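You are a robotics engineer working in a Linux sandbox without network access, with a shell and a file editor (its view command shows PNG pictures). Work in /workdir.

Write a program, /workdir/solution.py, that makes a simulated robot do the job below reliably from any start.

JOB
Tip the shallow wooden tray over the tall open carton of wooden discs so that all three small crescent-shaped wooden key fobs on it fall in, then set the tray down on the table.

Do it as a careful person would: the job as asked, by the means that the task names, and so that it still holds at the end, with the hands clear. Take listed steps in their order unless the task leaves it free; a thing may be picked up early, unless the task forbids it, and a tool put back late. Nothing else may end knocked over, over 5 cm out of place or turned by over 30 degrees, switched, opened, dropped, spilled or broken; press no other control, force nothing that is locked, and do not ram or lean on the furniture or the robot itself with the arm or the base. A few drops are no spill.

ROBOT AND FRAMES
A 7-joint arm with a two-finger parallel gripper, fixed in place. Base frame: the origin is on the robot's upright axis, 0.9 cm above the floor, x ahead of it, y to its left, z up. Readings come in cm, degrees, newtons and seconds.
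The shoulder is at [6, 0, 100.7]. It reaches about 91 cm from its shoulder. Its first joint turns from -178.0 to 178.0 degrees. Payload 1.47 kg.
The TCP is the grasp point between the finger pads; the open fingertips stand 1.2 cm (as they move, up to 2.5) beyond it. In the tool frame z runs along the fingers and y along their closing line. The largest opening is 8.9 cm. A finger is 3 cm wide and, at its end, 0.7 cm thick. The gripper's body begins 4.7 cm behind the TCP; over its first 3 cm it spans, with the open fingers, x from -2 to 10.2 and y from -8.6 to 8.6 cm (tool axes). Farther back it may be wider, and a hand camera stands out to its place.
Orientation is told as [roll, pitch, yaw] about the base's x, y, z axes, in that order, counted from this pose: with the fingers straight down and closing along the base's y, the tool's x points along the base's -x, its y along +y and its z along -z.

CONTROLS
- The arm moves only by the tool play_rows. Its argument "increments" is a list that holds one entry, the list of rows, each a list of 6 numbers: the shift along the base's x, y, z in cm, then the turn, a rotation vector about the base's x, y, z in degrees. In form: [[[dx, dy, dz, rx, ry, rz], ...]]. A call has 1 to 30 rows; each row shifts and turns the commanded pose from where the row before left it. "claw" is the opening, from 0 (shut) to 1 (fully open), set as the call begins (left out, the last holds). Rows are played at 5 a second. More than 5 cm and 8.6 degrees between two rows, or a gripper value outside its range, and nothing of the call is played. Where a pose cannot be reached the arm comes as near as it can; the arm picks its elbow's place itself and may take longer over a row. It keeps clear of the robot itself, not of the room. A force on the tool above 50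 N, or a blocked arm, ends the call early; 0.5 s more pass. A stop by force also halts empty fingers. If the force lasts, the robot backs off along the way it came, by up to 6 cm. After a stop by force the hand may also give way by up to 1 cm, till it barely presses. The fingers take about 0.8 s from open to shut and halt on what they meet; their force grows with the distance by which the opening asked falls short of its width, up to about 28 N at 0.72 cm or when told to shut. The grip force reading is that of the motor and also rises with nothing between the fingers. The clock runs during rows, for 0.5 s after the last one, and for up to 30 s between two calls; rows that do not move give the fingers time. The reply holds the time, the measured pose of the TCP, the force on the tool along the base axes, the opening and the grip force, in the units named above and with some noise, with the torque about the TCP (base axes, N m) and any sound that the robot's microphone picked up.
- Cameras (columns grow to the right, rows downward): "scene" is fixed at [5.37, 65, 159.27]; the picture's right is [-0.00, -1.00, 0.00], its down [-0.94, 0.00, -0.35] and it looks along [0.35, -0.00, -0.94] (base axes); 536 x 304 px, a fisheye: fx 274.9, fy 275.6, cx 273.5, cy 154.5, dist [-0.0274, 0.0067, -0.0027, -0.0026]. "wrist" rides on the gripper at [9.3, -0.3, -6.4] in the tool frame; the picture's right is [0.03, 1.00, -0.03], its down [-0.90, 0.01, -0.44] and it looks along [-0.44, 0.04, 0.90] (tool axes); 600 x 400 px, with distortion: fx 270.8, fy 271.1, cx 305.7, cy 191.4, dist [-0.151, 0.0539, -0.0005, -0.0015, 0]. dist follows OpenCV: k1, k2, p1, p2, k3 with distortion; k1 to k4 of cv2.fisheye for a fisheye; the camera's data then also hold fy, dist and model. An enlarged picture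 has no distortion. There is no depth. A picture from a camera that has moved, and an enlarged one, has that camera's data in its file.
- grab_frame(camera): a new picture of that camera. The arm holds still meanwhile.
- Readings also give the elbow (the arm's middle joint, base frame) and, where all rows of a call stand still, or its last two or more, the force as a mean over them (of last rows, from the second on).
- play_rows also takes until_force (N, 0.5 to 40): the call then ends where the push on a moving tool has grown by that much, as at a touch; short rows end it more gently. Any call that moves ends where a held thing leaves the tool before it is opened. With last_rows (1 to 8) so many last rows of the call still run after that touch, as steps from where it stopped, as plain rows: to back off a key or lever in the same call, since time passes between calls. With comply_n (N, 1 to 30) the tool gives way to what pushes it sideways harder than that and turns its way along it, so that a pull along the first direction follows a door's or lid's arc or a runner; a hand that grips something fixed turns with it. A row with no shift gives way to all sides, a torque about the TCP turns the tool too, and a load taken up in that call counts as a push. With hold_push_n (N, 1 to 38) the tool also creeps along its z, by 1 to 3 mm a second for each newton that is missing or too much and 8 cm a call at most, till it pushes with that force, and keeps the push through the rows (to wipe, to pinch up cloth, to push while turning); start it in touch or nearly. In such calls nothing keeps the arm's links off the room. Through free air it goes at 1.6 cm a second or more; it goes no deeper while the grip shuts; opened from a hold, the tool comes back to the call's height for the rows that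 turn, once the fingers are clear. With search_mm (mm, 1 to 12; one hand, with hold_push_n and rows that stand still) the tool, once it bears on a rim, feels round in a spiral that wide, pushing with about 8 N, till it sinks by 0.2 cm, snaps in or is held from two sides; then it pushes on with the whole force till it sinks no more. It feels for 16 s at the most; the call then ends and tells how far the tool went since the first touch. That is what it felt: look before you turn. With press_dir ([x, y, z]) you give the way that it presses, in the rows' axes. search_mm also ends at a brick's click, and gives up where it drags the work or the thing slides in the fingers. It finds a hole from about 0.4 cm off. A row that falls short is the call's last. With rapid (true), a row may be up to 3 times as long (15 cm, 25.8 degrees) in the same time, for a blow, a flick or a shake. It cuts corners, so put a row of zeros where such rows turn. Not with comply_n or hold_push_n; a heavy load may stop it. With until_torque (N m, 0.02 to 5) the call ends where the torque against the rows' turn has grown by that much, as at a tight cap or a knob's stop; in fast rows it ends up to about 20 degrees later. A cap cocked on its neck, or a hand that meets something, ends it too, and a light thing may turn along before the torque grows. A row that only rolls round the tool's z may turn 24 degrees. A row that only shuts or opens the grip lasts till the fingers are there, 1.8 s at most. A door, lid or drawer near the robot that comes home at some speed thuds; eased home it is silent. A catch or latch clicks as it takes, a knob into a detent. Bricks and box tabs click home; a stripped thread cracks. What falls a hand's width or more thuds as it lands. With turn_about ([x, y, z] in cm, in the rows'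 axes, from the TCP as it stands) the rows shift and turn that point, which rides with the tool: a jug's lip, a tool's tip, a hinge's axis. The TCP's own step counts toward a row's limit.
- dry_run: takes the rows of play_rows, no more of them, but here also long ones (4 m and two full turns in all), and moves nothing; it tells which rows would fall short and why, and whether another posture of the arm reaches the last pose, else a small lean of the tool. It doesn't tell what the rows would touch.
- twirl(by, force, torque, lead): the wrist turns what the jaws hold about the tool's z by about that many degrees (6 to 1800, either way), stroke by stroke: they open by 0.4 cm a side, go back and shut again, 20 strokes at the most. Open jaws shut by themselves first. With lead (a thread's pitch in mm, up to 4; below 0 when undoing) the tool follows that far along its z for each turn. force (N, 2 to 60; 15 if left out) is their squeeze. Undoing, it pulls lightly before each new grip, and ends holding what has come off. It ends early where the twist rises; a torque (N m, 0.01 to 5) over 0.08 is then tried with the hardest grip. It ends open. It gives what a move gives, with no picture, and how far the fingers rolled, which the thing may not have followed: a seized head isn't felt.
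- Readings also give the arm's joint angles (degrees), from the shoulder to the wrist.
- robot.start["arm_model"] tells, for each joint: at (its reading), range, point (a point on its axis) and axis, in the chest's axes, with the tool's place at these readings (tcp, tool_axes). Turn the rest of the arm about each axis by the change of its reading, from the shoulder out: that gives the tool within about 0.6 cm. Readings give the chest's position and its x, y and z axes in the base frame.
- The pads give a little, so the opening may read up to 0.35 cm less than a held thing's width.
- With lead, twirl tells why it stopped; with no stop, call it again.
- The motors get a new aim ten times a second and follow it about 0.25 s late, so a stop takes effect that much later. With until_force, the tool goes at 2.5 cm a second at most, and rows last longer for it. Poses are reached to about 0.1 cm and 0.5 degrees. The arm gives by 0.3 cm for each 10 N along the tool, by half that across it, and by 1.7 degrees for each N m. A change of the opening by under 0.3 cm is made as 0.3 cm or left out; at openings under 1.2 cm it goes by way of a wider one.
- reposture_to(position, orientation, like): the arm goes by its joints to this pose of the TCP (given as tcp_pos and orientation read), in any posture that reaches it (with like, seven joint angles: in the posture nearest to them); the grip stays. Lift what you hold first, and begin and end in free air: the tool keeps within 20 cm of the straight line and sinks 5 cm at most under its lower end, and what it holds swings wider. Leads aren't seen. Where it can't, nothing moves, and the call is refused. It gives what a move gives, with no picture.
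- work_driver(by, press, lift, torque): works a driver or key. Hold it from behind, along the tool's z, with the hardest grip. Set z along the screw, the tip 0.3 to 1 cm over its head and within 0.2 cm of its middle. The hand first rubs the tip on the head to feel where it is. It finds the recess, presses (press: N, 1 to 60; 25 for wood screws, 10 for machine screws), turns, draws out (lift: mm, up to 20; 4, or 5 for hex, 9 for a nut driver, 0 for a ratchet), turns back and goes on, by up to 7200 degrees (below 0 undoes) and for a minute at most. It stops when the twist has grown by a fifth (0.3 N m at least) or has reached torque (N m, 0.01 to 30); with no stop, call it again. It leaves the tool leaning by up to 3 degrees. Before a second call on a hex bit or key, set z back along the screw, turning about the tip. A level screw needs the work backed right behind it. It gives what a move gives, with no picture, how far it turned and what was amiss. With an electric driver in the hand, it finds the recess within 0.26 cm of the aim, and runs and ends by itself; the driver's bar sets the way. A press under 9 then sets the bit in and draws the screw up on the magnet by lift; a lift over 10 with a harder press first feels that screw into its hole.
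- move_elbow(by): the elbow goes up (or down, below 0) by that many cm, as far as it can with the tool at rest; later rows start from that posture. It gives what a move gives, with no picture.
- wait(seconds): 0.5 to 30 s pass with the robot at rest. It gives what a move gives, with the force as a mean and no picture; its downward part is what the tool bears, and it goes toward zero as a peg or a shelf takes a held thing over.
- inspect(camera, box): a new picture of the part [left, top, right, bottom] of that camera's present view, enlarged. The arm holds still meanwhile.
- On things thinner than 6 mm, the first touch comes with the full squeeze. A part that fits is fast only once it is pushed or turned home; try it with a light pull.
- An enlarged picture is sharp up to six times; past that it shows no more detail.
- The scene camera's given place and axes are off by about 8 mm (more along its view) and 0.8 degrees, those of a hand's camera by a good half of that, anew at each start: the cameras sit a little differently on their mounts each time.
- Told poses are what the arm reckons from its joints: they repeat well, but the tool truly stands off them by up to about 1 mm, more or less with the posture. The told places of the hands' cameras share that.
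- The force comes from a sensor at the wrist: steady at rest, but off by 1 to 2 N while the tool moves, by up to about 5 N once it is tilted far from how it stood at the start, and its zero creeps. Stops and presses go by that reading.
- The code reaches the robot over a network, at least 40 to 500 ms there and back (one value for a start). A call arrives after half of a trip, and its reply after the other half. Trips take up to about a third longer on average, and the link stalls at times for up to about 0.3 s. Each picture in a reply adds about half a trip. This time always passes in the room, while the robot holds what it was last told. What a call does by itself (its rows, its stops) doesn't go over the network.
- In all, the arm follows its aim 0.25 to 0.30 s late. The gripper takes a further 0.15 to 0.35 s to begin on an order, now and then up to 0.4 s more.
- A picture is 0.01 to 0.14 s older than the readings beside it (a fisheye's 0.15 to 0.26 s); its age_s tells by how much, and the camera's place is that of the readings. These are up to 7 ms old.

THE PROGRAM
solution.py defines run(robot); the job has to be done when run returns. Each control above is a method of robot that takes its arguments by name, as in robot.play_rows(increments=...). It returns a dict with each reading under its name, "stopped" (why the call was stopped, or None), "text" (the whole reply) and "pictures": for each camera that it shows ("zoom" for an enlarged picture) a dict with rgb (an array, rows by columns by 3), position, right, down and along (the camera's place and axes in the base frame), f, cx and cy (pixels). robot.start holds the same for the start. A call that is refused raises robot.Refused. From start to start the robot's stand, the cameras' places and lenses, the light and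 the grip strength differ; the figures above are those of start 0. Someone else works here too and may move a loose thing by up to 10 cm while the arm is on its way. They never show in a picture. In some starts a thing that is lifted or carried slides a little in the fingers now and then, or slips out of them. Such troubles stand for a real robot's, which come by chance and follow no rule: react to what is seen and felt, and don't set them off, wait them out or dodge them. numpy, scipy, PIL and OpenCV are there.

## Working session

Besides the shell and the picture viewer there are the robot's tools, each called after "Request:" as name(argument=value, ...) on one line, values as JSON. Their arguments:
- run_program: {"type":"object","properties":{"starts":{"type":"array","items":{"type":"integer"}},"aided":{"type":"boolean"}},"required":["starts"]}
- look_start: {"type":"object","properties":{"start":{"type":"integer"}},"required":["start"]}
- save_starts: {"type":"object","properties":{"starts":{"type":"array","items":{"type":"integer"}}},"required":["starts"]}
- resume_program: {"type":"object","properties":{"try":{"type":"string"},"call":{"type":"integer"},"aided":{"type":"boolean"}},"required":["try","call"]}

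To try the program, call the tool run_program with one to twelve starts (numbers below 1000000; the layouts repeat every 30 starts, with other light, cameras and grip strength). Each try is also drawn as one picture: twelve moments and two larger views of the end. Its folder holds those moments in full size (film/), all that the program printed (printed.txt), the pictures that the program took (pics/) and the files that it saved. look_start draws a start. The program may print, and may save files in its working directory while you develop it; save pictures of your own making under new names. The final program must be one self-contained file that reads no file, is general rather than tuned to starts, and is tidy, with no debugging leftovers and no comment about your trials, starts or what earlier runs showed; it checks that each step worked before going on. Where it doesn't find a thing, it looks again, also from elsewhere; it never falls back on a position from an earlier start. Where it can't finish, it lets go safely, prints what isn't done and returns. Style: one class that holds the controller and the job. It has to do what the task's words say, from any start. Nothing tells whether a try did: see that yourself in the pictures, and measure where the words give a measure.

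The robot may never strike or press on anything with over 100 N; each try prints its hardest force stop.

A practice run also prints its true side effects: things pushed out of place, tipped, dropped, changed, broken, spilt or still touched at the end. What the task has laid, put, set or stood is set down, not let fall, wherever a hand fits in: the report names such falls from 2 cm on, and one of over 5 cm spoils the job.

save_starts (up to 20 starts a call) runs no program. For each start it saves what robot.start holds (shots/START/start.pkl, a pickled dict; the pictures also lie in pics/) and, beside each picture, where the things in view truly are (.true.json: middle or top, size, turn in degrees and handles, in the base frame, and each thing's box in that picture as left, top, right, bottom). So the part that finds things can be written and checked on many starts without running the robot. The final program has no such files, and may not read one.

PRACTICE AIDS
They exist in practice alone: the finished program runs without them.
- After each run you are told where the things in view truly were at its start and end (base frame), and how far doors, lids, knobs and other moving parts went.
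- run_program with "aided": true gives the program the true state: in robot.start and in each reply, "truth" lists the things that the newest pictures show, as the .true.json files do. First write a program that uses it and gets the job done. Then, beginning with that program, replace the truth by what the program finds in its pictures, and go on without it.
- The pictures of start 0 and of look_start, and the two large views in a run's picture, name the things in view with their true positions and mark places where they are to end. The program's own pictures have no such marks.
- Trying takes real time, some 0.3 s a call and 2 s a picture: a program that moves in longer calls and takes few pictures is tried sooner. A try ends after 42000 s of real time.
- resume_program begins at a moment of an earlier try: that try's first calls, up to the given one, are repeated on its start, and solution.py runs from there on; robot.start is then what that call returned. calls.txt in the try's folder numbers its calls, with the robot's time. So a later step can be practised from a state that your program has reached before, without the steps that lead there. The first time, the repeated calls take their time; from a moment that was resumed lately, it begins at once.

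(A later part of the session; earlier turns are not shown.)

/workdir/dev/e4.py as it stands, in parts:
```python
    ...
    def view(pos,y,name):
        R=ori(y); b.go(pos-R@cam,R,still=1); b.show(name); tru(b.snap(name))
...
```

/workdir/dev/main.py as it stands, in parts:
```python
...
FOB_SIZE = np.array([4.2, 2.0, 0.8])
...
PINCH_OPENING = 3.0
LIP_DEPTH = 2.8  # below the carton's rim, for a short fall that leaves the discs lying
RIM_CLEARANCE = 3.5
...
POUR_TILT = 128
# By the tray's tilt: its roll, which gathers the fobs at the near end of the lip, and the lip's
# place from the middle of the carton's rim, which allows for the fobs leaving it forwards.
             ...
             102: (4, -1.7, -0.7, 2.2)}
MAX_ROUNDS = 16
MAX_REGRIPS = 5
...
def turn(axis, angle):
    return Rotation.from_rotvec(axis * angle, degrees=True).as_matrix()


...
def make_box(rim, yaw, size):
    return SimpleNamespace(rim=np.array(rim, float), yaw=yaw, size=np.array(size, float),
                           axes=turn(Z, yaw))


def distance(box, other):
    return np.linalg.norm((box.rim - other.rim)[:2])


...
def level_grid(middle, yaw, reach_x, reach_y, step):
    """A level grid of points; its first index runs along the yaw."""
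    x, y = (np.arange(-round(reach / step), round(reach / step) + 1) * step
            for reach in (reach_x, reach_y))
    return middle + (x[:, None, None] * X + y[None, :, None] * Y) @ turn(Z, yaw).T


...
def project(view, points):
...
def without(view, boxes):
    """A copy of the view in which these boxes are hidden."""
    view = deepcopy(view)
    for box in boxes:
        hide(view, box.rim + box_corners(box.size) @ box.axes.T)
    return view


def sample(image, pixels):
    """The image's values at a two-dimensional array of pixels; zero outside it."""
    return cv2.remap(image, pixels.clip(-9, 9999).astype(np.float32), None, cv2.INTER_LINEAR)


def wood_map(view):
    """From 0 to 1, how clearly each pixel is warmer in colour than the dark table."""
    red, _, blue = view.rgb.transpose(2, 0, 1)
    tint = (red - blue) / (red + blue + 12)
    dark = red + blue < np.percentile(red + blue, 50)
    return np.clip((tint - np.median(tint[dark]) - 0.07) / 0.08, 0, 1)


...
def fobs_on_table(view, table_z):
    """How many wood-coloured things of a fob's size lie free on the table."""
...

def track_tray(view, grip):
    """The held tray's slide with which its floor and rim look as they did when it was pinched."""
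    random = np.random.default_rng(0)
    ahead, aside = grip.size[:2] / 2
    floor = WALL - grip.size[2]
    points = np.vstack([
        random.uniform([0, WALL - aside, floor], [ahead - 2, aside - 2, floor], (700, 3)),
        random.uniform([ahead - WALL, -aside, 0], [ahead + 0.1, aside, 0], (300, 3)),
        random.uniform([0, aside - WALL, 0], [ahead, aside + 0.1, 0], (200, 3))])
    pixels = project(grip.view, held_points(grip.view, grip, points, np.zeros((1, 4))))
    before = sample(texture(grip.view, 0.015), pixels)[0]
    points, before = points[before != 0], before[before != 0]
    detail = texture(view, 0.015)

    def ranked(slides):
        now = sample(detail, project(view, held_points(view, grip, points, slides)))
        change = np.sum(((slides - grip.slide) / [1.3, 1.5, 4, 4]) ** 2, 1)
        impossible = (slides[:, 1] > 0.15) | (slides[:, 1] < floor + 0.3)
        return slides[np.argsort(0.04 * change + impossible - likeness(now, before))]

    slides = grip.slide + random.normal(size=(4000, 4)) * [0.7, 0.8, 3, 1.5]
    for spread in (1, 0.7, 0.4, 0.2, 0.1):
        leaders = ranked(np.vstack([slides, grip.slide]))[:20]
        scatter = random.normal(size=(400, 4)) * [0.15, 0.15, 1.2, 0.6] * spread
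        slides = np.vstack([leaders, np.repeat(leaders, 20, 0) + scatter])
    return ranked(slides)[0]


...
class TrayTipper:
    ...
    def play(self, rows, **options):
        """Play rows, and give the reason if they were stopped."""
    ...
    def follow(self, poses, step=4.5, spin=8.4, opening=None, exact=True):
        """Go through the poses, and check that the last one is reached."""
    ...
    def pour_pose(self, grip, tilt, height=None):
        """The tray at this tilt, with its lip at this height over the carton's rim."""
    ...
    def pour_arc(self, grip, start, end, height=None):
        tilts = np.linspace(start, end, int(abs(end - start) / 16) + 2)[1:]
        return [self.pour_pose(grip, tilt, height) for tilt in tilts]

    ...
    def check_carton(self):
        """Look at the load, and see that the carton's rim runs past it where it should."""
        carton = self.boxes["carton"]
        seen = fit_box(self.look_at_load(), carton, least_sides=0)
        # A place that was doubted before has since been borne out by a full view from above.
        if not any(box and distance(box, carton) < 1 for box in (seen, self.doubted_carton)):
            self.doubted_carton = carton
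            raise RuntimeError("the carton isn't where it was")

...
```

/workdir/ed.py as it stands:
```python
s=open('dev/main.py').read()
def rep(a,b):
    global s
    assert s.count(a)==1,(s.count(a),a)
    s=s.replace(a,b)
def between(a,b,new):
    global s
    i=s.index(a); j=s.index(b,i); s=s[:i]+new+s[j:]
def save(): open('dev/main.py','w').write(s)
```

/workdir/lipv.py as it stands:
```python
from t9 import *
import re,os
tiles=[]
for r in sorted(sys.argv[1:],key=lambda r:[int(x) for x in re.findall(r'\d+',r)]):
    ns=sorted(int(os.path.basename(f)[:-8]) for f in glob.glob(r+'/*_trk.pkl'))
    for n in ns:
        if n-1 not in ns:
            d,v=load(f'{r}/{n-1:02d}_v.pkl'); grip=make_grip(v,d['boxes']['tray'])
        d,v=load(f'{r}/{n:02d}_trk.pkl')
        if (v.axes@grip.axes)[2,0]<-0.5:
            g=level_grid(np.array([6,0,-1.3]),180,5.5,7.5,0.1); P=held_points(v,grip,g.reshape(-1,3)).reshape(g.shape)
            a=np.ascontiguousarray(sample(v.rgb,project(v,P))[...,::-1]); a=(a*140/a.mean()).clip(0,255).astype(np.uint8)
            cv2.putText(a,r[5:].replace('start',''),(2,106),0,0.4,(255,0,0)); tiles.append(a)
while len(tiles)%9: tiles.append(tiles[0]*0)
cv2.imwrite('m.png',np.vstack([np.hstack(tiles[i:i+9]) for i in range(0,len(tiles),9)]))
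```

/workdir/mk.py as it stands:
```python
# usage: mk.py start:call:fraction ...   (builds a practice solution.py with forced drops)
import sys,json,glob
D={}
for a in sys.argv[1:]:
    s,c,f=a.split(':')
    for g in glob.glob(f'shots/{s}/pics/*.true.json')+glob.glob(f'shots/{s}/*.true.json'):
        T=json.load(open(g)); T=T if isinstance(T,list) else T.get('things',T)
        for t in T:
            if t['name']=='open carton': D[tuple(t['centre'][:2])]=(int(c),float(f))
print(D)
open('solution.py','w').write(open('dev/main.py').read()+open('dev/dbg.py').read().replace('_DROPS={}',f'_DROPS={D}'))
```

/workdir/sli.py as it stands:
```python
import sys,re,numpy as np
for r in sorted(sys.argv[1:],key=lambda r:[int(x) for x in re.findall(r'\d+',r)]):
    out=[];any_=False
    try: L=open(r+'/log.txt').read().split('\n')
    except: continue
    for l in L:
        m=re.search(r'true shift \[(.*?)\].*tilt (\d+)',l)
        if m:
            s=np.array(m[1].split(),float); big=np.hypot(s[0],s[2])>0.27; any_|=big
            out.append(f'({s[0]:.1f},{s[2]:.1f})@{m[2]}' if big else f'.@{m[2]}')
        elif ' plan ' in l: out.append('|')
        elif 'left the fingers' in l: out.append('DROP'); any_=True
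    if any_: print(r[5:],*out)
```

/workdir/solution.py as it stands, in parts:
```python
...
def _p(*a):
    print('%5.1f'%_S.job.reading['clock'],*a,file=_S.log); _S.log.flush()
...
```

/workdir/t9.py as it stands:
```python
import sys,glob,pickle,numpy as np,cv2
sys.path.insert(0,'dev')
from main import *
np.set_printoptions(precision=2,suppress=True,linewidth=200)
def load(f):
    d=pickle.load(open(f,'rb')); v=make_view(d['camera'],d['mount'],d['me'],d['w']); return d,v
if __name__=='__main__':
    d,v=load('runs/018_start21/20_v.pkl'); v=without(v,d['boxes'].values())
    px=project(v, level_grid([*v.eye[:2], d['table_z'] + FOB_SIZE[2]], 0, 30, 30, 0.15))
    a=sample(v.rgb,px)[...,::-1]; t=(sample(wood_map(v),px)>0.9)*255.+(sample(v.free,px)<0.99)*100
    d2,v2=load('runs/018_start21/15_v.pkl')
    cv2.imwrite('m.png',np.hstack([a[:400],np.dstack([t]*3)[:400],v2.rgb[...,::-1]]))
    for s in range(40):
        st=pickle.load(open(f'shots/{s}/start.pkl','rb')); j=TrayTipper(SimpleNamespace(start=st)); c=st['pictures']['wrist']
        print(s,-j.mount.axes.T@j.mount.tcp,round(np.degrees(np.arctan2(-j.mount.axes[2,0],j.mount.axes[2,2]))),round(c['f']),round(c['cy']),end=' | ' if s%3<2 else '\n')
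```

View /workdir/m.png

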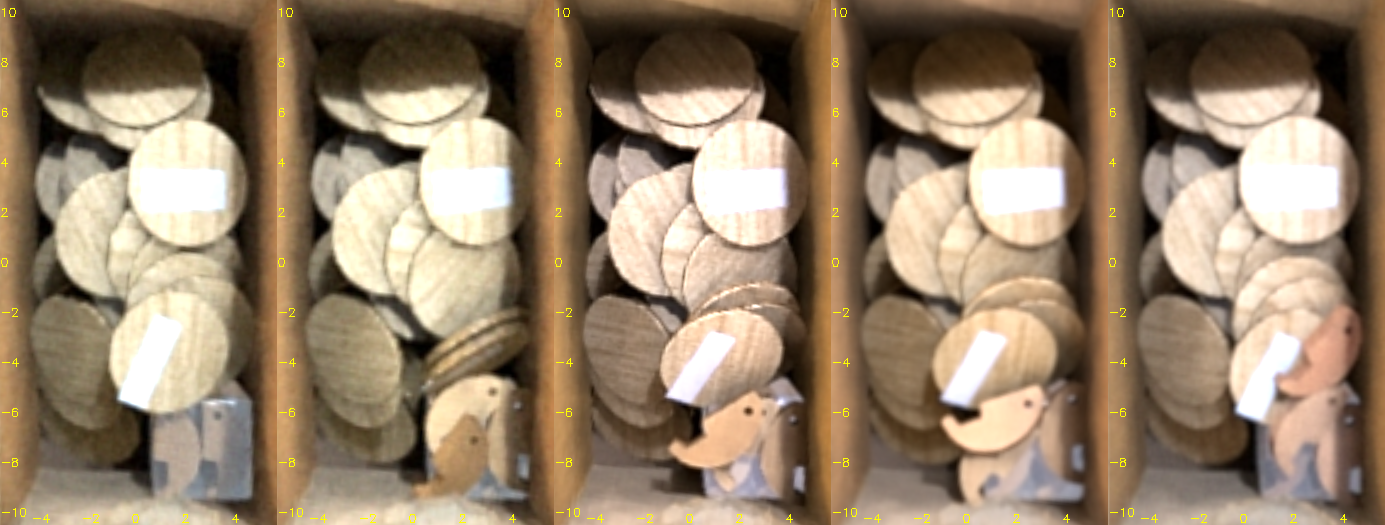

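```bash
cd /workdir && grep -B7 -A3 "isn't where" runs/022_start43/log.txt | sed -E 's/ J \[[^]]*\]//' | cut -c1-130; grep -E "strays|find" runs/022_start52/log.txt | tail -6; cat > t11.py <<'EOF'
from t9 import *
def blobs(view,table_z):
    step=0.15
    G=level_grid([*view.eye[:2], table_z + FOB_SIZE[2]], 0, 30, 30, step); pixels = project(view, G)
    taken = (sample(wood_map(view), pixels) > 0.9) | (sample(view.free, pixels) < 0.99)
    taken = np.pad(taken.astype(np.uint8), 1, constant_values=1)
    _, labels, stats, cen = cv2.connectedComponentsWithStats(taken)
    for label, area in enumerate(stats[:, cv2.CC_STAT_AREA] * step ** 2):
        if 0.55 < area / FOB_SIZE[:2].prod() < 1.3:
            sides = cv2.minAreaRect(np.argwhere(labels == label).astype(np.float32) * step)[1]
            if np.allclose(sorted(sides, reverse=True), FOB_SIZE[:2] + 0.4, atol=0.7): yield pixels[int(cen[label][1]),int(cen[label][0])],area,sides
for f in sorted(glob.glob('runs/022_start52/*_v.pkl'))[-3:]:
    d,v=load(f); print(f,list(blobs(without(v,d['boxes'].values()),d['table_z'])))
EOF
python3 t11.py
```

```text
146.0 find 28 carton [ 0.05  0.11 -0.   -0.53]
146.0 fobs 0 0
146.0 plan (45, 0) 0
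146.0   mv 11 [13.11, 44.24, 94.92] [0.1, 45.2, 144.6] 2.97 0.1   [17.7, 49.4, 77.8]
149.8 find 29 tray [-0.04 -0.01 -0.08 -0.23]
149.8   mv 4 [13.22, 44.25, 83.91] [0.0, 44.9, 144.8] 2.97 0.1   [11.8, 49.3, 77.8]
151.7 find 30 tray NO
151.7 TROUBLE the tray isn't where it was
151.7   mv 4 [13.16, 44.28, 96.12] [0.0, 44.8, 144.9] 2.97 0.0   [11.8, 49.3, 77.8]
153.6   mv 16 [17.09, 45.59, 97.41] [0.0, 33.0, -103.4] 8.88 0.0   [11.8, 49.3, 77.8]
157.7 find 31 tray [-0.08  0.11 -0.07  0.23]
 31.6 find 9 tray [ 0.16 -0.22  0.46 -0.61]
 33.5 find 10 tray [-0.08  0.    0.17 -0.12]
 98.9 find 18 tray [-0.09  0.07 -0.15  0.32]
102.0 find 19 carton [-0.11  0.08 -0.05 -0.05]
102.0 strays 1
103.8 find 20 carton [-0.11  0.09 -0.05 -0.06]
runs/022_start52/18_v.pkl [(array([387.15,  56.13]), np.float64(7.38), (4.099560260772705, 3.04538893699646))]
runs/022_start52/19_v.pkl []
runs/022_start52/20_v.pkl []
```

```bash
cd /workdir && python3 - <<'EOF'
from t9 import *
d,v=load('runs/022_start52/18_v.pkl')
cv2.imwrite('m.png',np.hstack([v.rgb[:200,200:,::-1],np.dstack([wood_map(v)[:200,200:]*255]*3)]).astype(np.uint8))
EOF
```

```text
(no output)
```

View /workdir/m.png

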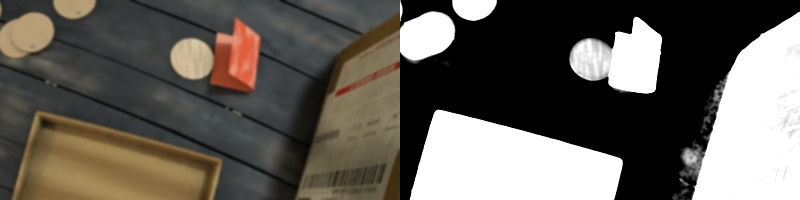

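```bash
cd /workdir && python3 - <<'EOF'
from ed import *
between('    taken = (sample(wood_map(view), pixels) > 0.9)','def track_tray','''    wood = np.pad(sample(wood_map(view), pixels), 1)
    unseen = np.pad(sample(view.free, pixels), 1) < 0.99
    _, labels, stats, _ = cv2.connectedComponentsWithStats(((wood > 0.5) | unseen).astype(np.uint8))
    count = 0
    for label, area in enumerate(stats[:, cv2.CC_STAT_AREA] * step ** 2):
        if 0.55 < area / FOB_SIZE[:2].prod() < 1.4 and wood[labels == label].mean() > 0.93:
            sides = cv2.minAreaRect(np.argwhere(labels == label).astype(np.float32) * step)[1]
            count += np.allclose(sorted(sides, reverse=True), FOB_SIZE[:2] + 0.5, atol=0.7)
    return count


''')
between('# By the tray\'s tilt:','MAX_ROUNDS','''# By the tray's tilt: its roll, which gathers the fobs in the near half of the lip, and the lip's
# place from the middle of the carton's rim, such that they land on the middle of the discs.
POUR_PATH = {0: (0, -1.0, 0.5, RIM_CLEARANCE),
             13: (8, -1.0, 0.7, 3.0),
             70: (8, -1.0, 1.6, 2.2),
             82: (2, -1.0, 1.6, 2.2),
             102: (2, -1.7, 1.6, 2.2)}
''')
rep('LIP_DEPTH = 2.8','LIP_DEPTH = 2.5')
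rep('distance(box, carton) < 1 for','distance(box, carton) < 1.3 for')
save()
EOF
cat > t12.py <<'EOF'
from t9 import *
from multiprocessing import Pool
def one(f):
    d,v=load(f)
    if d['w']<8 or len(d['boxes'])<2 or v.eye[2]-d['table_z']>46: return None
    return f,fobs_on_table(without(v,d['boxes'].values()),d['table_z'])
R=[x for x in Pool(4).map(one,[f for r in sys.argv[1:] for f in glob.glob(r+'/*_v.pkl')]) if x]
print(len(R),[x for x in R if x[1]])
EOF
python3 t12.py runs/01[1-9]_* runs/02*; python3 mk.py
```

```text
333 []
{}
```

Request:
run_program(starts=[50,53,54,55,56,57,58,59], aided=true)

```text
start 50: the program ran to its end; ended at 148 s after 104 calls; force stops 0; side effects: none; picture: runs/023_start50/film.png
truly, at the start (base frame, cm): wooden drying tray middle [16.0, 49.3, 77.6], turned -24.0 degrees; open carton middle [43.8, 47.5, 83.2], turned -36.0 degrees; wooden key fob middle [16.1, 49.3, 77.4], turned 66.0 degrees; wooden key fob middle [12.4, 50.9, 77.4], turned 66.0 degrees; wooden key fob middle [19.7, 47.7, 77.4], turned 66.0 degrees
truly, at the end (base frame, cm): wooden drying tray middle [15.7, 49.6, 77.6], turned -23.0 degrees; open carton middle [43.8, 47.5, 83.2], turned -36.0 degrees; wooden key fob middle [44.5, 42.2, 83.8], turned 53.0 degrees; wooden key fob middle [46.5, 45.1, 84.3], turned 23.0 degrees
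Trouble: the tray left the fingers.
Trouble: the tray left the fingers.
Done: the fobs are tipped into the carton and the tray is on the table.

start 53: the program ran to its end; ended at 121 s after 97 calls; force stops 0; side effects: none; picture: runs/023_start53/film.png
truly, at the start (base frame, cm): wooden drying tray middle [33.8, 48.2, 78.4], turned -63.0 degrees; open carton middle [60.3, 40.3, 84.0], turned -48.0 degrees; wooden key fob middle [33.8, 48.1, 78.2], turned 27.0 degrees; wooden key fob middle [32.0, 51.7, 78.2], turned 27.0 degrees; wooden key fob middle [35.6, 44.6, 78.2], turned 27.0 degrees
truly, at the end (base frame, cm): wooden drying tray middle [33.8, 48.2, 78.4], turned -63.0 degrees; open carton middle [60.3, 40.3, 84.0], turned -48.0 degrees; wooden key fob middle [58.7, 33.9, 84.3], turned 42.0 degrees; wooden key fob middle [61.0, 36.8, 86.0], turned 47.0 degrees
Trouble: the tray left the fingers.
Done: the fobs are tipped into the carton and the tray is on the table.

start 54: the program ran to its end; ended at 105 s after 82 calls; force stops 0; side effects: none; picture: runs/023_start54/film.png
truly, at the start (base frame, cm): wooden drying tray middle [20.0, 49.8, 79.2], turned -48.0 degrees; open carton middle [50.0, 45.4, 84.9], turned -41.0 degrees; wooden key fob middle [20.1, 49.7, 79.0], turned 42.0 degrees; wooden key fob middle [17.4, 52.7, 79.0], turned 42.0 degrees; wooden key fob middle [22.7, 46.7, 79.0], turned 42.0 degrees
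truly, at the end (base frame, cm): wooden drying tray middle [20.0, 49.9, 79.2], turned -48.0 degrees; open carton middle [50.0, 45.4, 84.9], turned -41.0 degrees; wooden key fob middle [50.9, 42.0, 86.1], turned 23.0 degrees; wooden key fob middle [49.9, 39.6, 85.3], turned 49.0 degrees; wooden key fob middle [50.4, 43.9, 86.8], turned 49.0 degrees
Done: the fobs are tipped into the carton and the tray is on the table.

start 55: the program ran to its end; ended at 107 s after 71 calls; force stops 0; side effects: none; picture: runs/023_start55/film.png
truly, at the start (base frame, cm): wooden drying tray middle [29.2, 39.6, 77.7], turned -37.0 degrees; open carton middle [55.8, 31.6, 83.3], turned -49.0 degrees; wooden key fob middle [29.2, 39.6, 77.5], turned 53.0 degrees; wooden key fob middle [26.1, 42.0, 77.5], turned 53.0 degrees; wooden key fob middle [32.4, 37.2, 77.5], turned 53.0 degrees
truly, at the end (base frame, cm): wooden drying tray middle [29.2, 39.8, 77.7], turned -37.0 degrees; open carton middle [55.8, 31.6, 83.3], turned -49.0 degrees; wooden key fob middle [56.6, 28.8, 84.8], turned -41.0 degrees; wooden key fob middle [52.7, 25.4, 83.5], turned -8.0 degrees; wooden key fob middle [55.1, 31.4, 85.3], turned 7.0 degrees
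Done: the fobs are tipped into the carton and the tray is on the table.

start 56: the program ran to its end; ended at 129 s after 65 calls; force stops 0; side effects: none; picture: runs/023_start56/film.png
truly, at the start (base frame, cm): wooden drying tray middle [22.3, 47.1, 77.9], turned -54.0 degrees; open carton middle [50.5, 44.3, 83.5], turned -38.0 degrees; wooden key fob middle [22.3, 47.0, 77.7], turned 36.0 degrees; wooden key fob middle [20.0, 50.2, 77.7], turned 36.0 degrees; wooden key fob middle [24.7, 43.8, 77.7], turned 36.0 degrees
truly, at the end (base frame, cm): wooden drying tray middle [22.3, 47.3, 77.9], turned -54.0 degrees; open carton middle [50.5, 44.3, 83.5], turned -38.0 degrees; wooden key fob middle [50.4, 39.1, 84.2], turned -66.0 degrees; wooden key fob middle [48.3, 37.3, 83.7], turned -4.0 degrees; wooden key fob middle [53.7, 42.4, 84.4], turned 43.0 degrees
Done: the fobs are tipped into the carton and the tray is on the table.

start 57: the program ran to its end; ended at 167 s after 89 calls; force stops 0; side effects: none; picture: runs/023_start57/film.png
truly, at the start (base frame, cm): wooden drying tray middle [18.2, 51.4, 78.0], turned -30.0 degrees; open carton middle [49.1, 41.6, 83.7], turned -46.0 degrees; wooden key fob middle [18.2, 51.3, 77.8], turned 60.0 degrees; wooden key fob middle [14.8, 53.3, 77.8], turned 60.0 degrees; wooden key fob middle [21.7, 49.3, 77.8], turned 60.0 degrees
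truly, at the end (base frame, cm): wooden drying tray middle [18.1, 51.5, 78.0], turned -31.0 degrees; open carton middle [49.1, 41.6, 83.7], turned -46.0 degrees; wooden key fob middle [48.1, 37.0, 84.6], turned 4.0 degrees; wooden key fob middle [47.4, 34.9, 83.9], turned 44.0 degrees; wooden key fob middle [50.9, 38.6, 84.9], turned 78.0 degrees
Trouble: the tray left the fingers.
Done: the fobs are tipped into the carton and the tray is on the table.

start 58: the program ran to its end; ended at 93 s after 64 calls; force stops 0; side effects: none; picture: runs/023_start58/film.png
truly, at the start (base frame, cm): wooden drying tray middle [21.0, 48.2, 78.6], turned -35.0 degrees; open carton middle [50.9, 41.4, 84.2], turned -41.0 degrees; wooden key fob middle [21.1, 48.2, 78.4], turned 55.0 degrees; wooden key fob middle [17.8, 50.5, 78.4], turned 55.0 degrees; wooden key fob middle [24.4, 45.9, 78.4], turned 55.0 degrees
truly, at the end (base frame, cm): wooden drying tray middle [21.0, 48.3, 78.6], turned -35.0 degrees; open carton middle [50.9, 41.4, 84.2], turned -41.0 degrees
Done: the fobs are tipped into the carton and the tray is on the table.

start 59: the program ran to its end; ended at 333 s after 246 calls; force stops 0; side effects: none; picture: runs/023_start59/film.png
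truly, at the start (base frame, cm): wooden drying tray middle [25.1, 48.3, 78.6], turned -48.0 degrees; open carton middle [53.9, 42.3, 84.3], turned -45.0 degrees; wooden key fob middle [25.1, 48.2, 78.4], turned 42.0 degrees; wooden key fob middle [22.5, 51.2, 78.4], turned 42.0 degrees; wooden key fob middle [27.8, 45.2, 78.4], turned 42.0 degrees; white tape strip middle [51.4, 39.3, 85.6], turned 20.0 degrees; narrow-taped wooden blank middle [52.2, 39.0, 85.3], turned -45.0 degrees; wooden blank middle [53.5, 38.6, 84.7], turned -7.0 degrees; wooden blank middle [53.7, 39.7, 84.7], turned 25.0 degrees; wooden blank middle [54.7, 40.4, 84.6], turned 90.0 degrees; wooden blank middle [49.4, 41.6, 83.0], turned 51.0 degrees; wooden blank middle [54.9, 41.8, 84.8], turned 29.0 degrees; wooden blank middle [54.1, 43.8, 85.1], turned 162.0 degrees; wooden blank middle [53.6, 41.5, 83.5], turned 11.0 degrees; white tape strip middle [57.2, 43.1, 85.7], turned -44.0 degrees; wooden blank middle [53.1, 37.9, 81.8], turned 163.0 degrees
truly, at the end (base frame, cm): wooden drying tray middle [25.1, 48.4, 78.6], turned -49.0 degrees; open carton middle [53.9, 42.3, 84.3], turned -45.0 degrees; wooden key fob middle [53.9, 41.3, 86.3], turned 43.0 degrees
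Trouble: the tray has slid in the fingers.
Trouble: the tray left the fingers.
Trouble: the tray left the fingers.
Trouble: the tray has slid in the fingers.
Trouble: the tray left the fingers.
Trouble: the tray has slid in the fingers.
Trouble: the tray has slid in the fingers.
Done: the fobs are tipped into the carton and the tray is on the table.
```

```bash
cd /workdir && python3 sli.py runs/023_*; python3 heap3.py runs/023_*; grep -h refit runs/023*/log.txt | awk '{print $3}' | tr '\n' ' '; python3 lipv.py runs/023_*; for r in runs/023_*; do grep -A3 "tilt [67][0-9]" $r/log.txt | grep -c stopped; done | tr '\n' ' '
```

```text
023_start50 | DROP | DROP | .@0 .@0 .@0 (0.8,-0.4)@67 (1.7,-0.6)@4 (1.7,-0.7)@3
023_start53 | DROP | .@1 .@1 .@0 .@70 (0.3,-0.2)@1 (0.3,-0.6)@1
023_start55 | .@0 .@0 .@0 .@69 (0.8,-0.0)@3 (0.8,0.0)@1
023_start57 | DROP | .@0 .@1 .@1 .@70 (0.8,0.1)@3 (0.7,0.1)@1
023_start59 | (0.1,-0.3)@0 (0.1,-0.7)@0 (0.1,-0.8)@1 (0.0,-1.0)@1 | DROP | DROP | .@0 (0.0,-0.7)@1 (-0.0,-1.1)@1 (0.0,-1.1)@2 | DROP | (0.0,-0.6)@1 (-0.0,-0.5)@1 (-0.1,-0.6)@1 (-0.0,-0.5)@0 | (0.0,-0.7)@1 (0.0,-0.8)@1 | .@0 .@0 .@1 .@70 (0.5,0.0)@3 (0.5,0.0)@1
023_start50  narr 0.2/2/0 wide 0.3/8/0  other 0.1/2/0 [  3.8   8.5 -10.9] [ 3.7 -3.9 -6.2] [ 3.6 -0.4 -5.7]
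023_start53  narr 0.3/3/1 wide 0.3/6/1  other 0.3/3/2 [ 3.7 -2.9 -5.5] [ 3.7 -5.5 -6.5] [ 3.1 -1.8 -4.8]
023_start54  narr 0.1/2/1 wide 0.4/5/4  other 0.1/2/1 [ 2.9 -2.  -5.5] [ 3.7 -4.4 -6.3] [ 1.3 -0.9 -4.8]
023_start55  narr 0.1/0/2 wide 0.2/0/0  other 1.0/0/29 [ 2.6 -1.2 -5.2] [ 2.6 -6.4 -6.5] [-0.3 -0.7 -4.7]
023_start56  narr 0.2/3/2 wide 0.3/7/1  other 0.1/3/1 [ 3.1 -4.2 -6. ] [ 2.6 -6.9 -6.5] [ 3.7  0.5 -5.8]
023_start57  narr 0.2/2/1 wide 0.2/2/0  other 0.1/2/1 [ 2.6 -3.9 -5.8] [ 3.6 -5.9 -6.5] [ 3.4 -0.8 -5.5]
023_start58  narr 1.8/1/15 wide 0.1/1/1  other 0.0/1/0 [ 2.6 -3.9 -5.6] [ 3.4 -7.  -6.4] [ 3.6 -1.1 -5.5]
023_start59  narr 0.1/0/0 wide 0.4/2/1  other 0.1/1/1 [ 2.5 -2.5 -5.4] [ 2.5 -7.1 -6.6] [ 0.7 -0.7 -4.7]
0.08 0.47 0.11 0.52 0.07 0.54 0.01 0.45 0.11 0.48 0.1 0.39 0.03 0.24 0.08 0.67 0 0 0 0 0 0 0 0 
```

View /workdir/m.png

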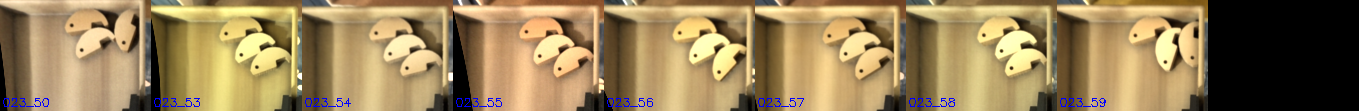

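```bash
cd /workdir && cp dev/main.py dev/main_v5.py && cat > dev/scen.py <<'EOF'

_run0=run
def _shift(j,name,d):
    b=j.boxes[name]; j.boxes[name]=make_box(b.rim+j.boxes['carton'].axes@np.r_[d,0],b.yaw,b.size)
def run(robot):
    key=tuple([t for t in robot.start['truth'] if t['name']=='open carton'][0]['centre'][:2])
    T=TrayTipper; plan=T.plan_pinch
    if key in ((62.5,37.5),(50.2,50.9)):   # layouts 2, 4: plans for moved things, then forced swing
        def p(s,f):
            if not hasattr(s,'_done'):
                s._done=1; keep=dict(s.boxes); out=dict(s.outlines)
                for name in ('tray','carton'):
                    res=[]
                    for a in range(0,360,45):
                        _shift(s,name,10*turn(Z,a)[:2,0])
                        try: r=plan(s,np.zeros((0,3))); res.append((a,r[0],round(s.boxes['tray'].yaw-keep['tray'].yaw),s.swing))
                        except RuntimeError: res.append((a,'NONE'))
                        s.boxes=dict(keep); s.outlines=dict(out)
                    _p('PLANS',name,res)
            r=plan(s,f); s.swing=-16 if key[0]>60 else -32; return r
        T.plan_pinch=p
    if key==(56.0,42.8):   # layout 0: wrong carton beliefs
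        offs=[(-4,0),(4,0),(0,-3)]; lift=T.lift_tray
        def l(s):
            if offs: _shift(s,'carton',offs.pop(0)); _p('SHIFTED')
            lift(s)
        T.lift_tray=l
    if key==(56.2,40.3):   # layout 6: deliberate spill on the table
        def c(s):
            b=s.boxes['carton']; s.boxes['carton']=make_box(b.rim+b.axes@[-27,-10,-12.4],b.yaw,b.size)
            s.follow([s.pour_pose(s.grip,0)]); s.follow(s.pour_arc(s.grip,0,70),spin=3)
            s.follow(s.pour_arc(s.grip,70,114,1.0),spin=3); s.play([np.zeros(6)]*4); s.follow(s.pour_arc(s.grip,114,0,3)); s.boxes['carton']=b
            s.home=make_box(b.rim+b.axes@[-42,-17,-11],b.yaw,s.home.size)
        T.carry_to_carton=c; T.tip_tray=lambda s:None
    _run0(robot)
EOF
python3 mk.py; cat dev/scen.py >> solution.py; grep -A12 "isn't where" runs/022_start43/log.txt | grep "mv" | tail -1 | cut -c1-90
```

```text
{}
164.7   mv 11 [7.35, 44.25, 94.89] [-0.3, 45.1, 144.8] 3.0 0.0 J [66, 30, 48, 94, -42, 108
```

Request:
run_program(starts=[32,34,30], aided=true)

```text
start 32: the program ran to its end; ended at 249 s after 409 calls; force stops 0; side effects: none; picture: runs/024_start32/film.png
truly, at the start (base frame, cm): wooden drying tray middle [35.2, 46.3, 78.5], turned -43.0 degrees; open carton middle [62.5, 37.5, 84.1], turned -49.0 degrees; wooden key fob middle [35.3, 46.2, 78.3], turned 47.0 degrees; wooden key fob middle [32.4, 49.0, 78.3], turned 47.0 degrees; wooden key fob middle [38.2, 43.5, 78.3], turned 47.0 degrees
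truly, at the end (base frame, cm): wooden drying tray middle [35.2, 46.3, 78.5], turned -43.0 degrees; open carton middle [62.5, 37.5, 84.1], turned -49.0 degrees; wooden key fob middle [35.3, 46.2, 78.3], turned 47.0 degrees; wooden key fob middle [32.3, 49.0, 78.3], turned 47.0 degrees; wooden key fob middle [38.2, 43.5, 78.3], turned 47.0 degrees
Trouble: the arm fell short of a pose.
Trouble: found no hold on the tray with which the arm can tip it over the carton.
Trouble: found no hold on the tray with which the arm can tip it over the carton.
Trouble: found no hold on the tray with which the arm can tip it over the carton.
Trouble: found no hold on the tray with which the arm can tip it over the carton.
Trouble: found no hold on the tray with which the arm can tip it over the carton.
Trouble: found no hold on the tray with which the arm can tip it over the carton.
Not done: the fobs aren't tipped in.

start 34: the program ran to its end; ended at 210 s after 359 calls; force stops 0; side effects: none; picture: runs/024_start34/film.png
truly, at the start (base frame, cm): wooden drying tray middle [17.8, 56.3, 78.6], turned -60.0 degrees; open carton middle [50.2, 50.9, 84.3], turned -38.0 degrees; wooden key fob middle [17.9, 56.2, 78.4], turned 30.0 degrees; wooden key fob middle [15.9, 59.7, 78.4], turned 30.0 degrees; wooden key fob middle [19.9, 52.7, 78.4], turned 30.0 degrees
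truly, at the end (base frame, cm): wooden drying tray middle [18.8, 56.9, 78.6], turned -60.0 degrees; open carton middle [50.2, 50.9, 84.3], turned -38.0 degrees; wooden key fob middle [18.9, 56.8, 78.4], turned 30.0 degrees; wooden key fob middle [16.9, 60.3, 78.4], turned 30.0 degrees; wooden key fob middle [21.0, 53.4, 78.4], turned 30.0 degrees
Trouble: the arm fell short of a pose.
Trouble: found no hold on the tray with which the arm can tip it over the carton.
Trouble: found no hold on the tray with which the arm can tip it over the carton.
Trouble: found no hold on the tray with which the arm can tip it over the carton.
Trouble: found no hold on the tray with which the arm can tip it over the carton.
Trouble: found no hold on the tray with which the arm can tip it over the carton.
Trouble: found no hold on the tray with which the arm can tip it over the carton.
Not done: the fobs aren't tipped in.

start 30: the program ran to its end; ended at 286 s after 167 calls; force stops 0; side effects: none; picture: runs/024_start30/film.png
truly, at the start (base frame, cm): wooden drying tray middle [24.0, 50.3, 77.7], turned -43.0 degrees; open carton middle [56.0, 42.8, 83.3], turned -43.0 degrees; wooden key fob middle [24.0, 50.3, 77.5], turned 47.0 degrees; wooden key fob middle [21.1, 53.0, 77.5], turned 47.0 degrees; wooden key fob middle [26.9, 47.5, 77.5], turned 47.0 degrees
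truly, at the end (base frame, cm): wooden drying tray middle [24.2, 50.5, 77.7], turned -43.0 degrees; open carton middle [56.7, 42.4, 83.3], turned -42.0 degrees
Trouble: the carton isn't where it was.
Trouble: the carton isn't where it was.
Trouble: the carton isn't where it was.
Done: the fobs are tipped into the carton and the tray is on the table.
```

```bash
cd /workdir && grep -h PLANS runs/024_*/log.txt; python3 heap3.py runs/024_*; grep -hE "SHIFTED|refit|TROUBLE" runs/024_start30/log.txt; for s in 32 34; do grep -A7 "tilt [67][0-9]" runs/024_start$s/log.txt | cut -c1-150; done
```

```text
 42.4 PLANS tray [(0, 45, 0, -8), (45, 45, 0, -8), (90, 45, 0, -8), (135, 45, 0, -8), (180, 45, 0, -8), (225, 45, 0, -8), (270, 45, 0, -8), (315, 45, 0, -8)]
 42.4 PLANS carton [(0, 45, 0, -16), (45, 'NONE'), (90, 'NONE'), (135, 'NONE'), (180, 'NONE'), (225, 'NONE'), (270, 37, 0, 0), (315, 45, 0, -8)]
 22.2 PLANS tray [(0, 45, 0, 0), (45, 37, 0, 0), (90, 45, -180, 0), (135, 45, -180, 0), (180, 45, -180, 0), (225, 45, 0, 0), (270, 45, 0, 0), (315, 45, 0, 0)]
 22.2 PLANS carton [(0, 45, 0, -16), (45, 'NONE'), (90, 'NONE'), (135, 'NONE'), (180, 'NONE'), (225, 'NONE'), (270, 37, 0, 0), (315, 45, 0, 0)]
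024_start30  narr 1.5/0/3 wide 0.6/6/2  other 0.2/2/2 [ 3.7 -2.  -5.8] [ 2.9 -4.8 -6. ] [ 1.7 -1.8 -5.1]
024_start32  narr 0.0/0/0 wide 0.1/0/1  other 0.1/0/0
024_start34  narr 0.0/0/0 wide 0.0/0/0  other 0.1/0/0
 37.5 SHIFTED
 52.4 refit None
 52.4 TROUBLE the carton isn't where it was
 96.2 SHIFTED
113.5 refit None
113.5 TROUBLE the carton isn't where it was
155.2 SHIFTED
170.1 refit 2.43
170.1 TROUBLE the carton isn't where it was
228.2 refit 0.11
236.2 refit 0.37
```

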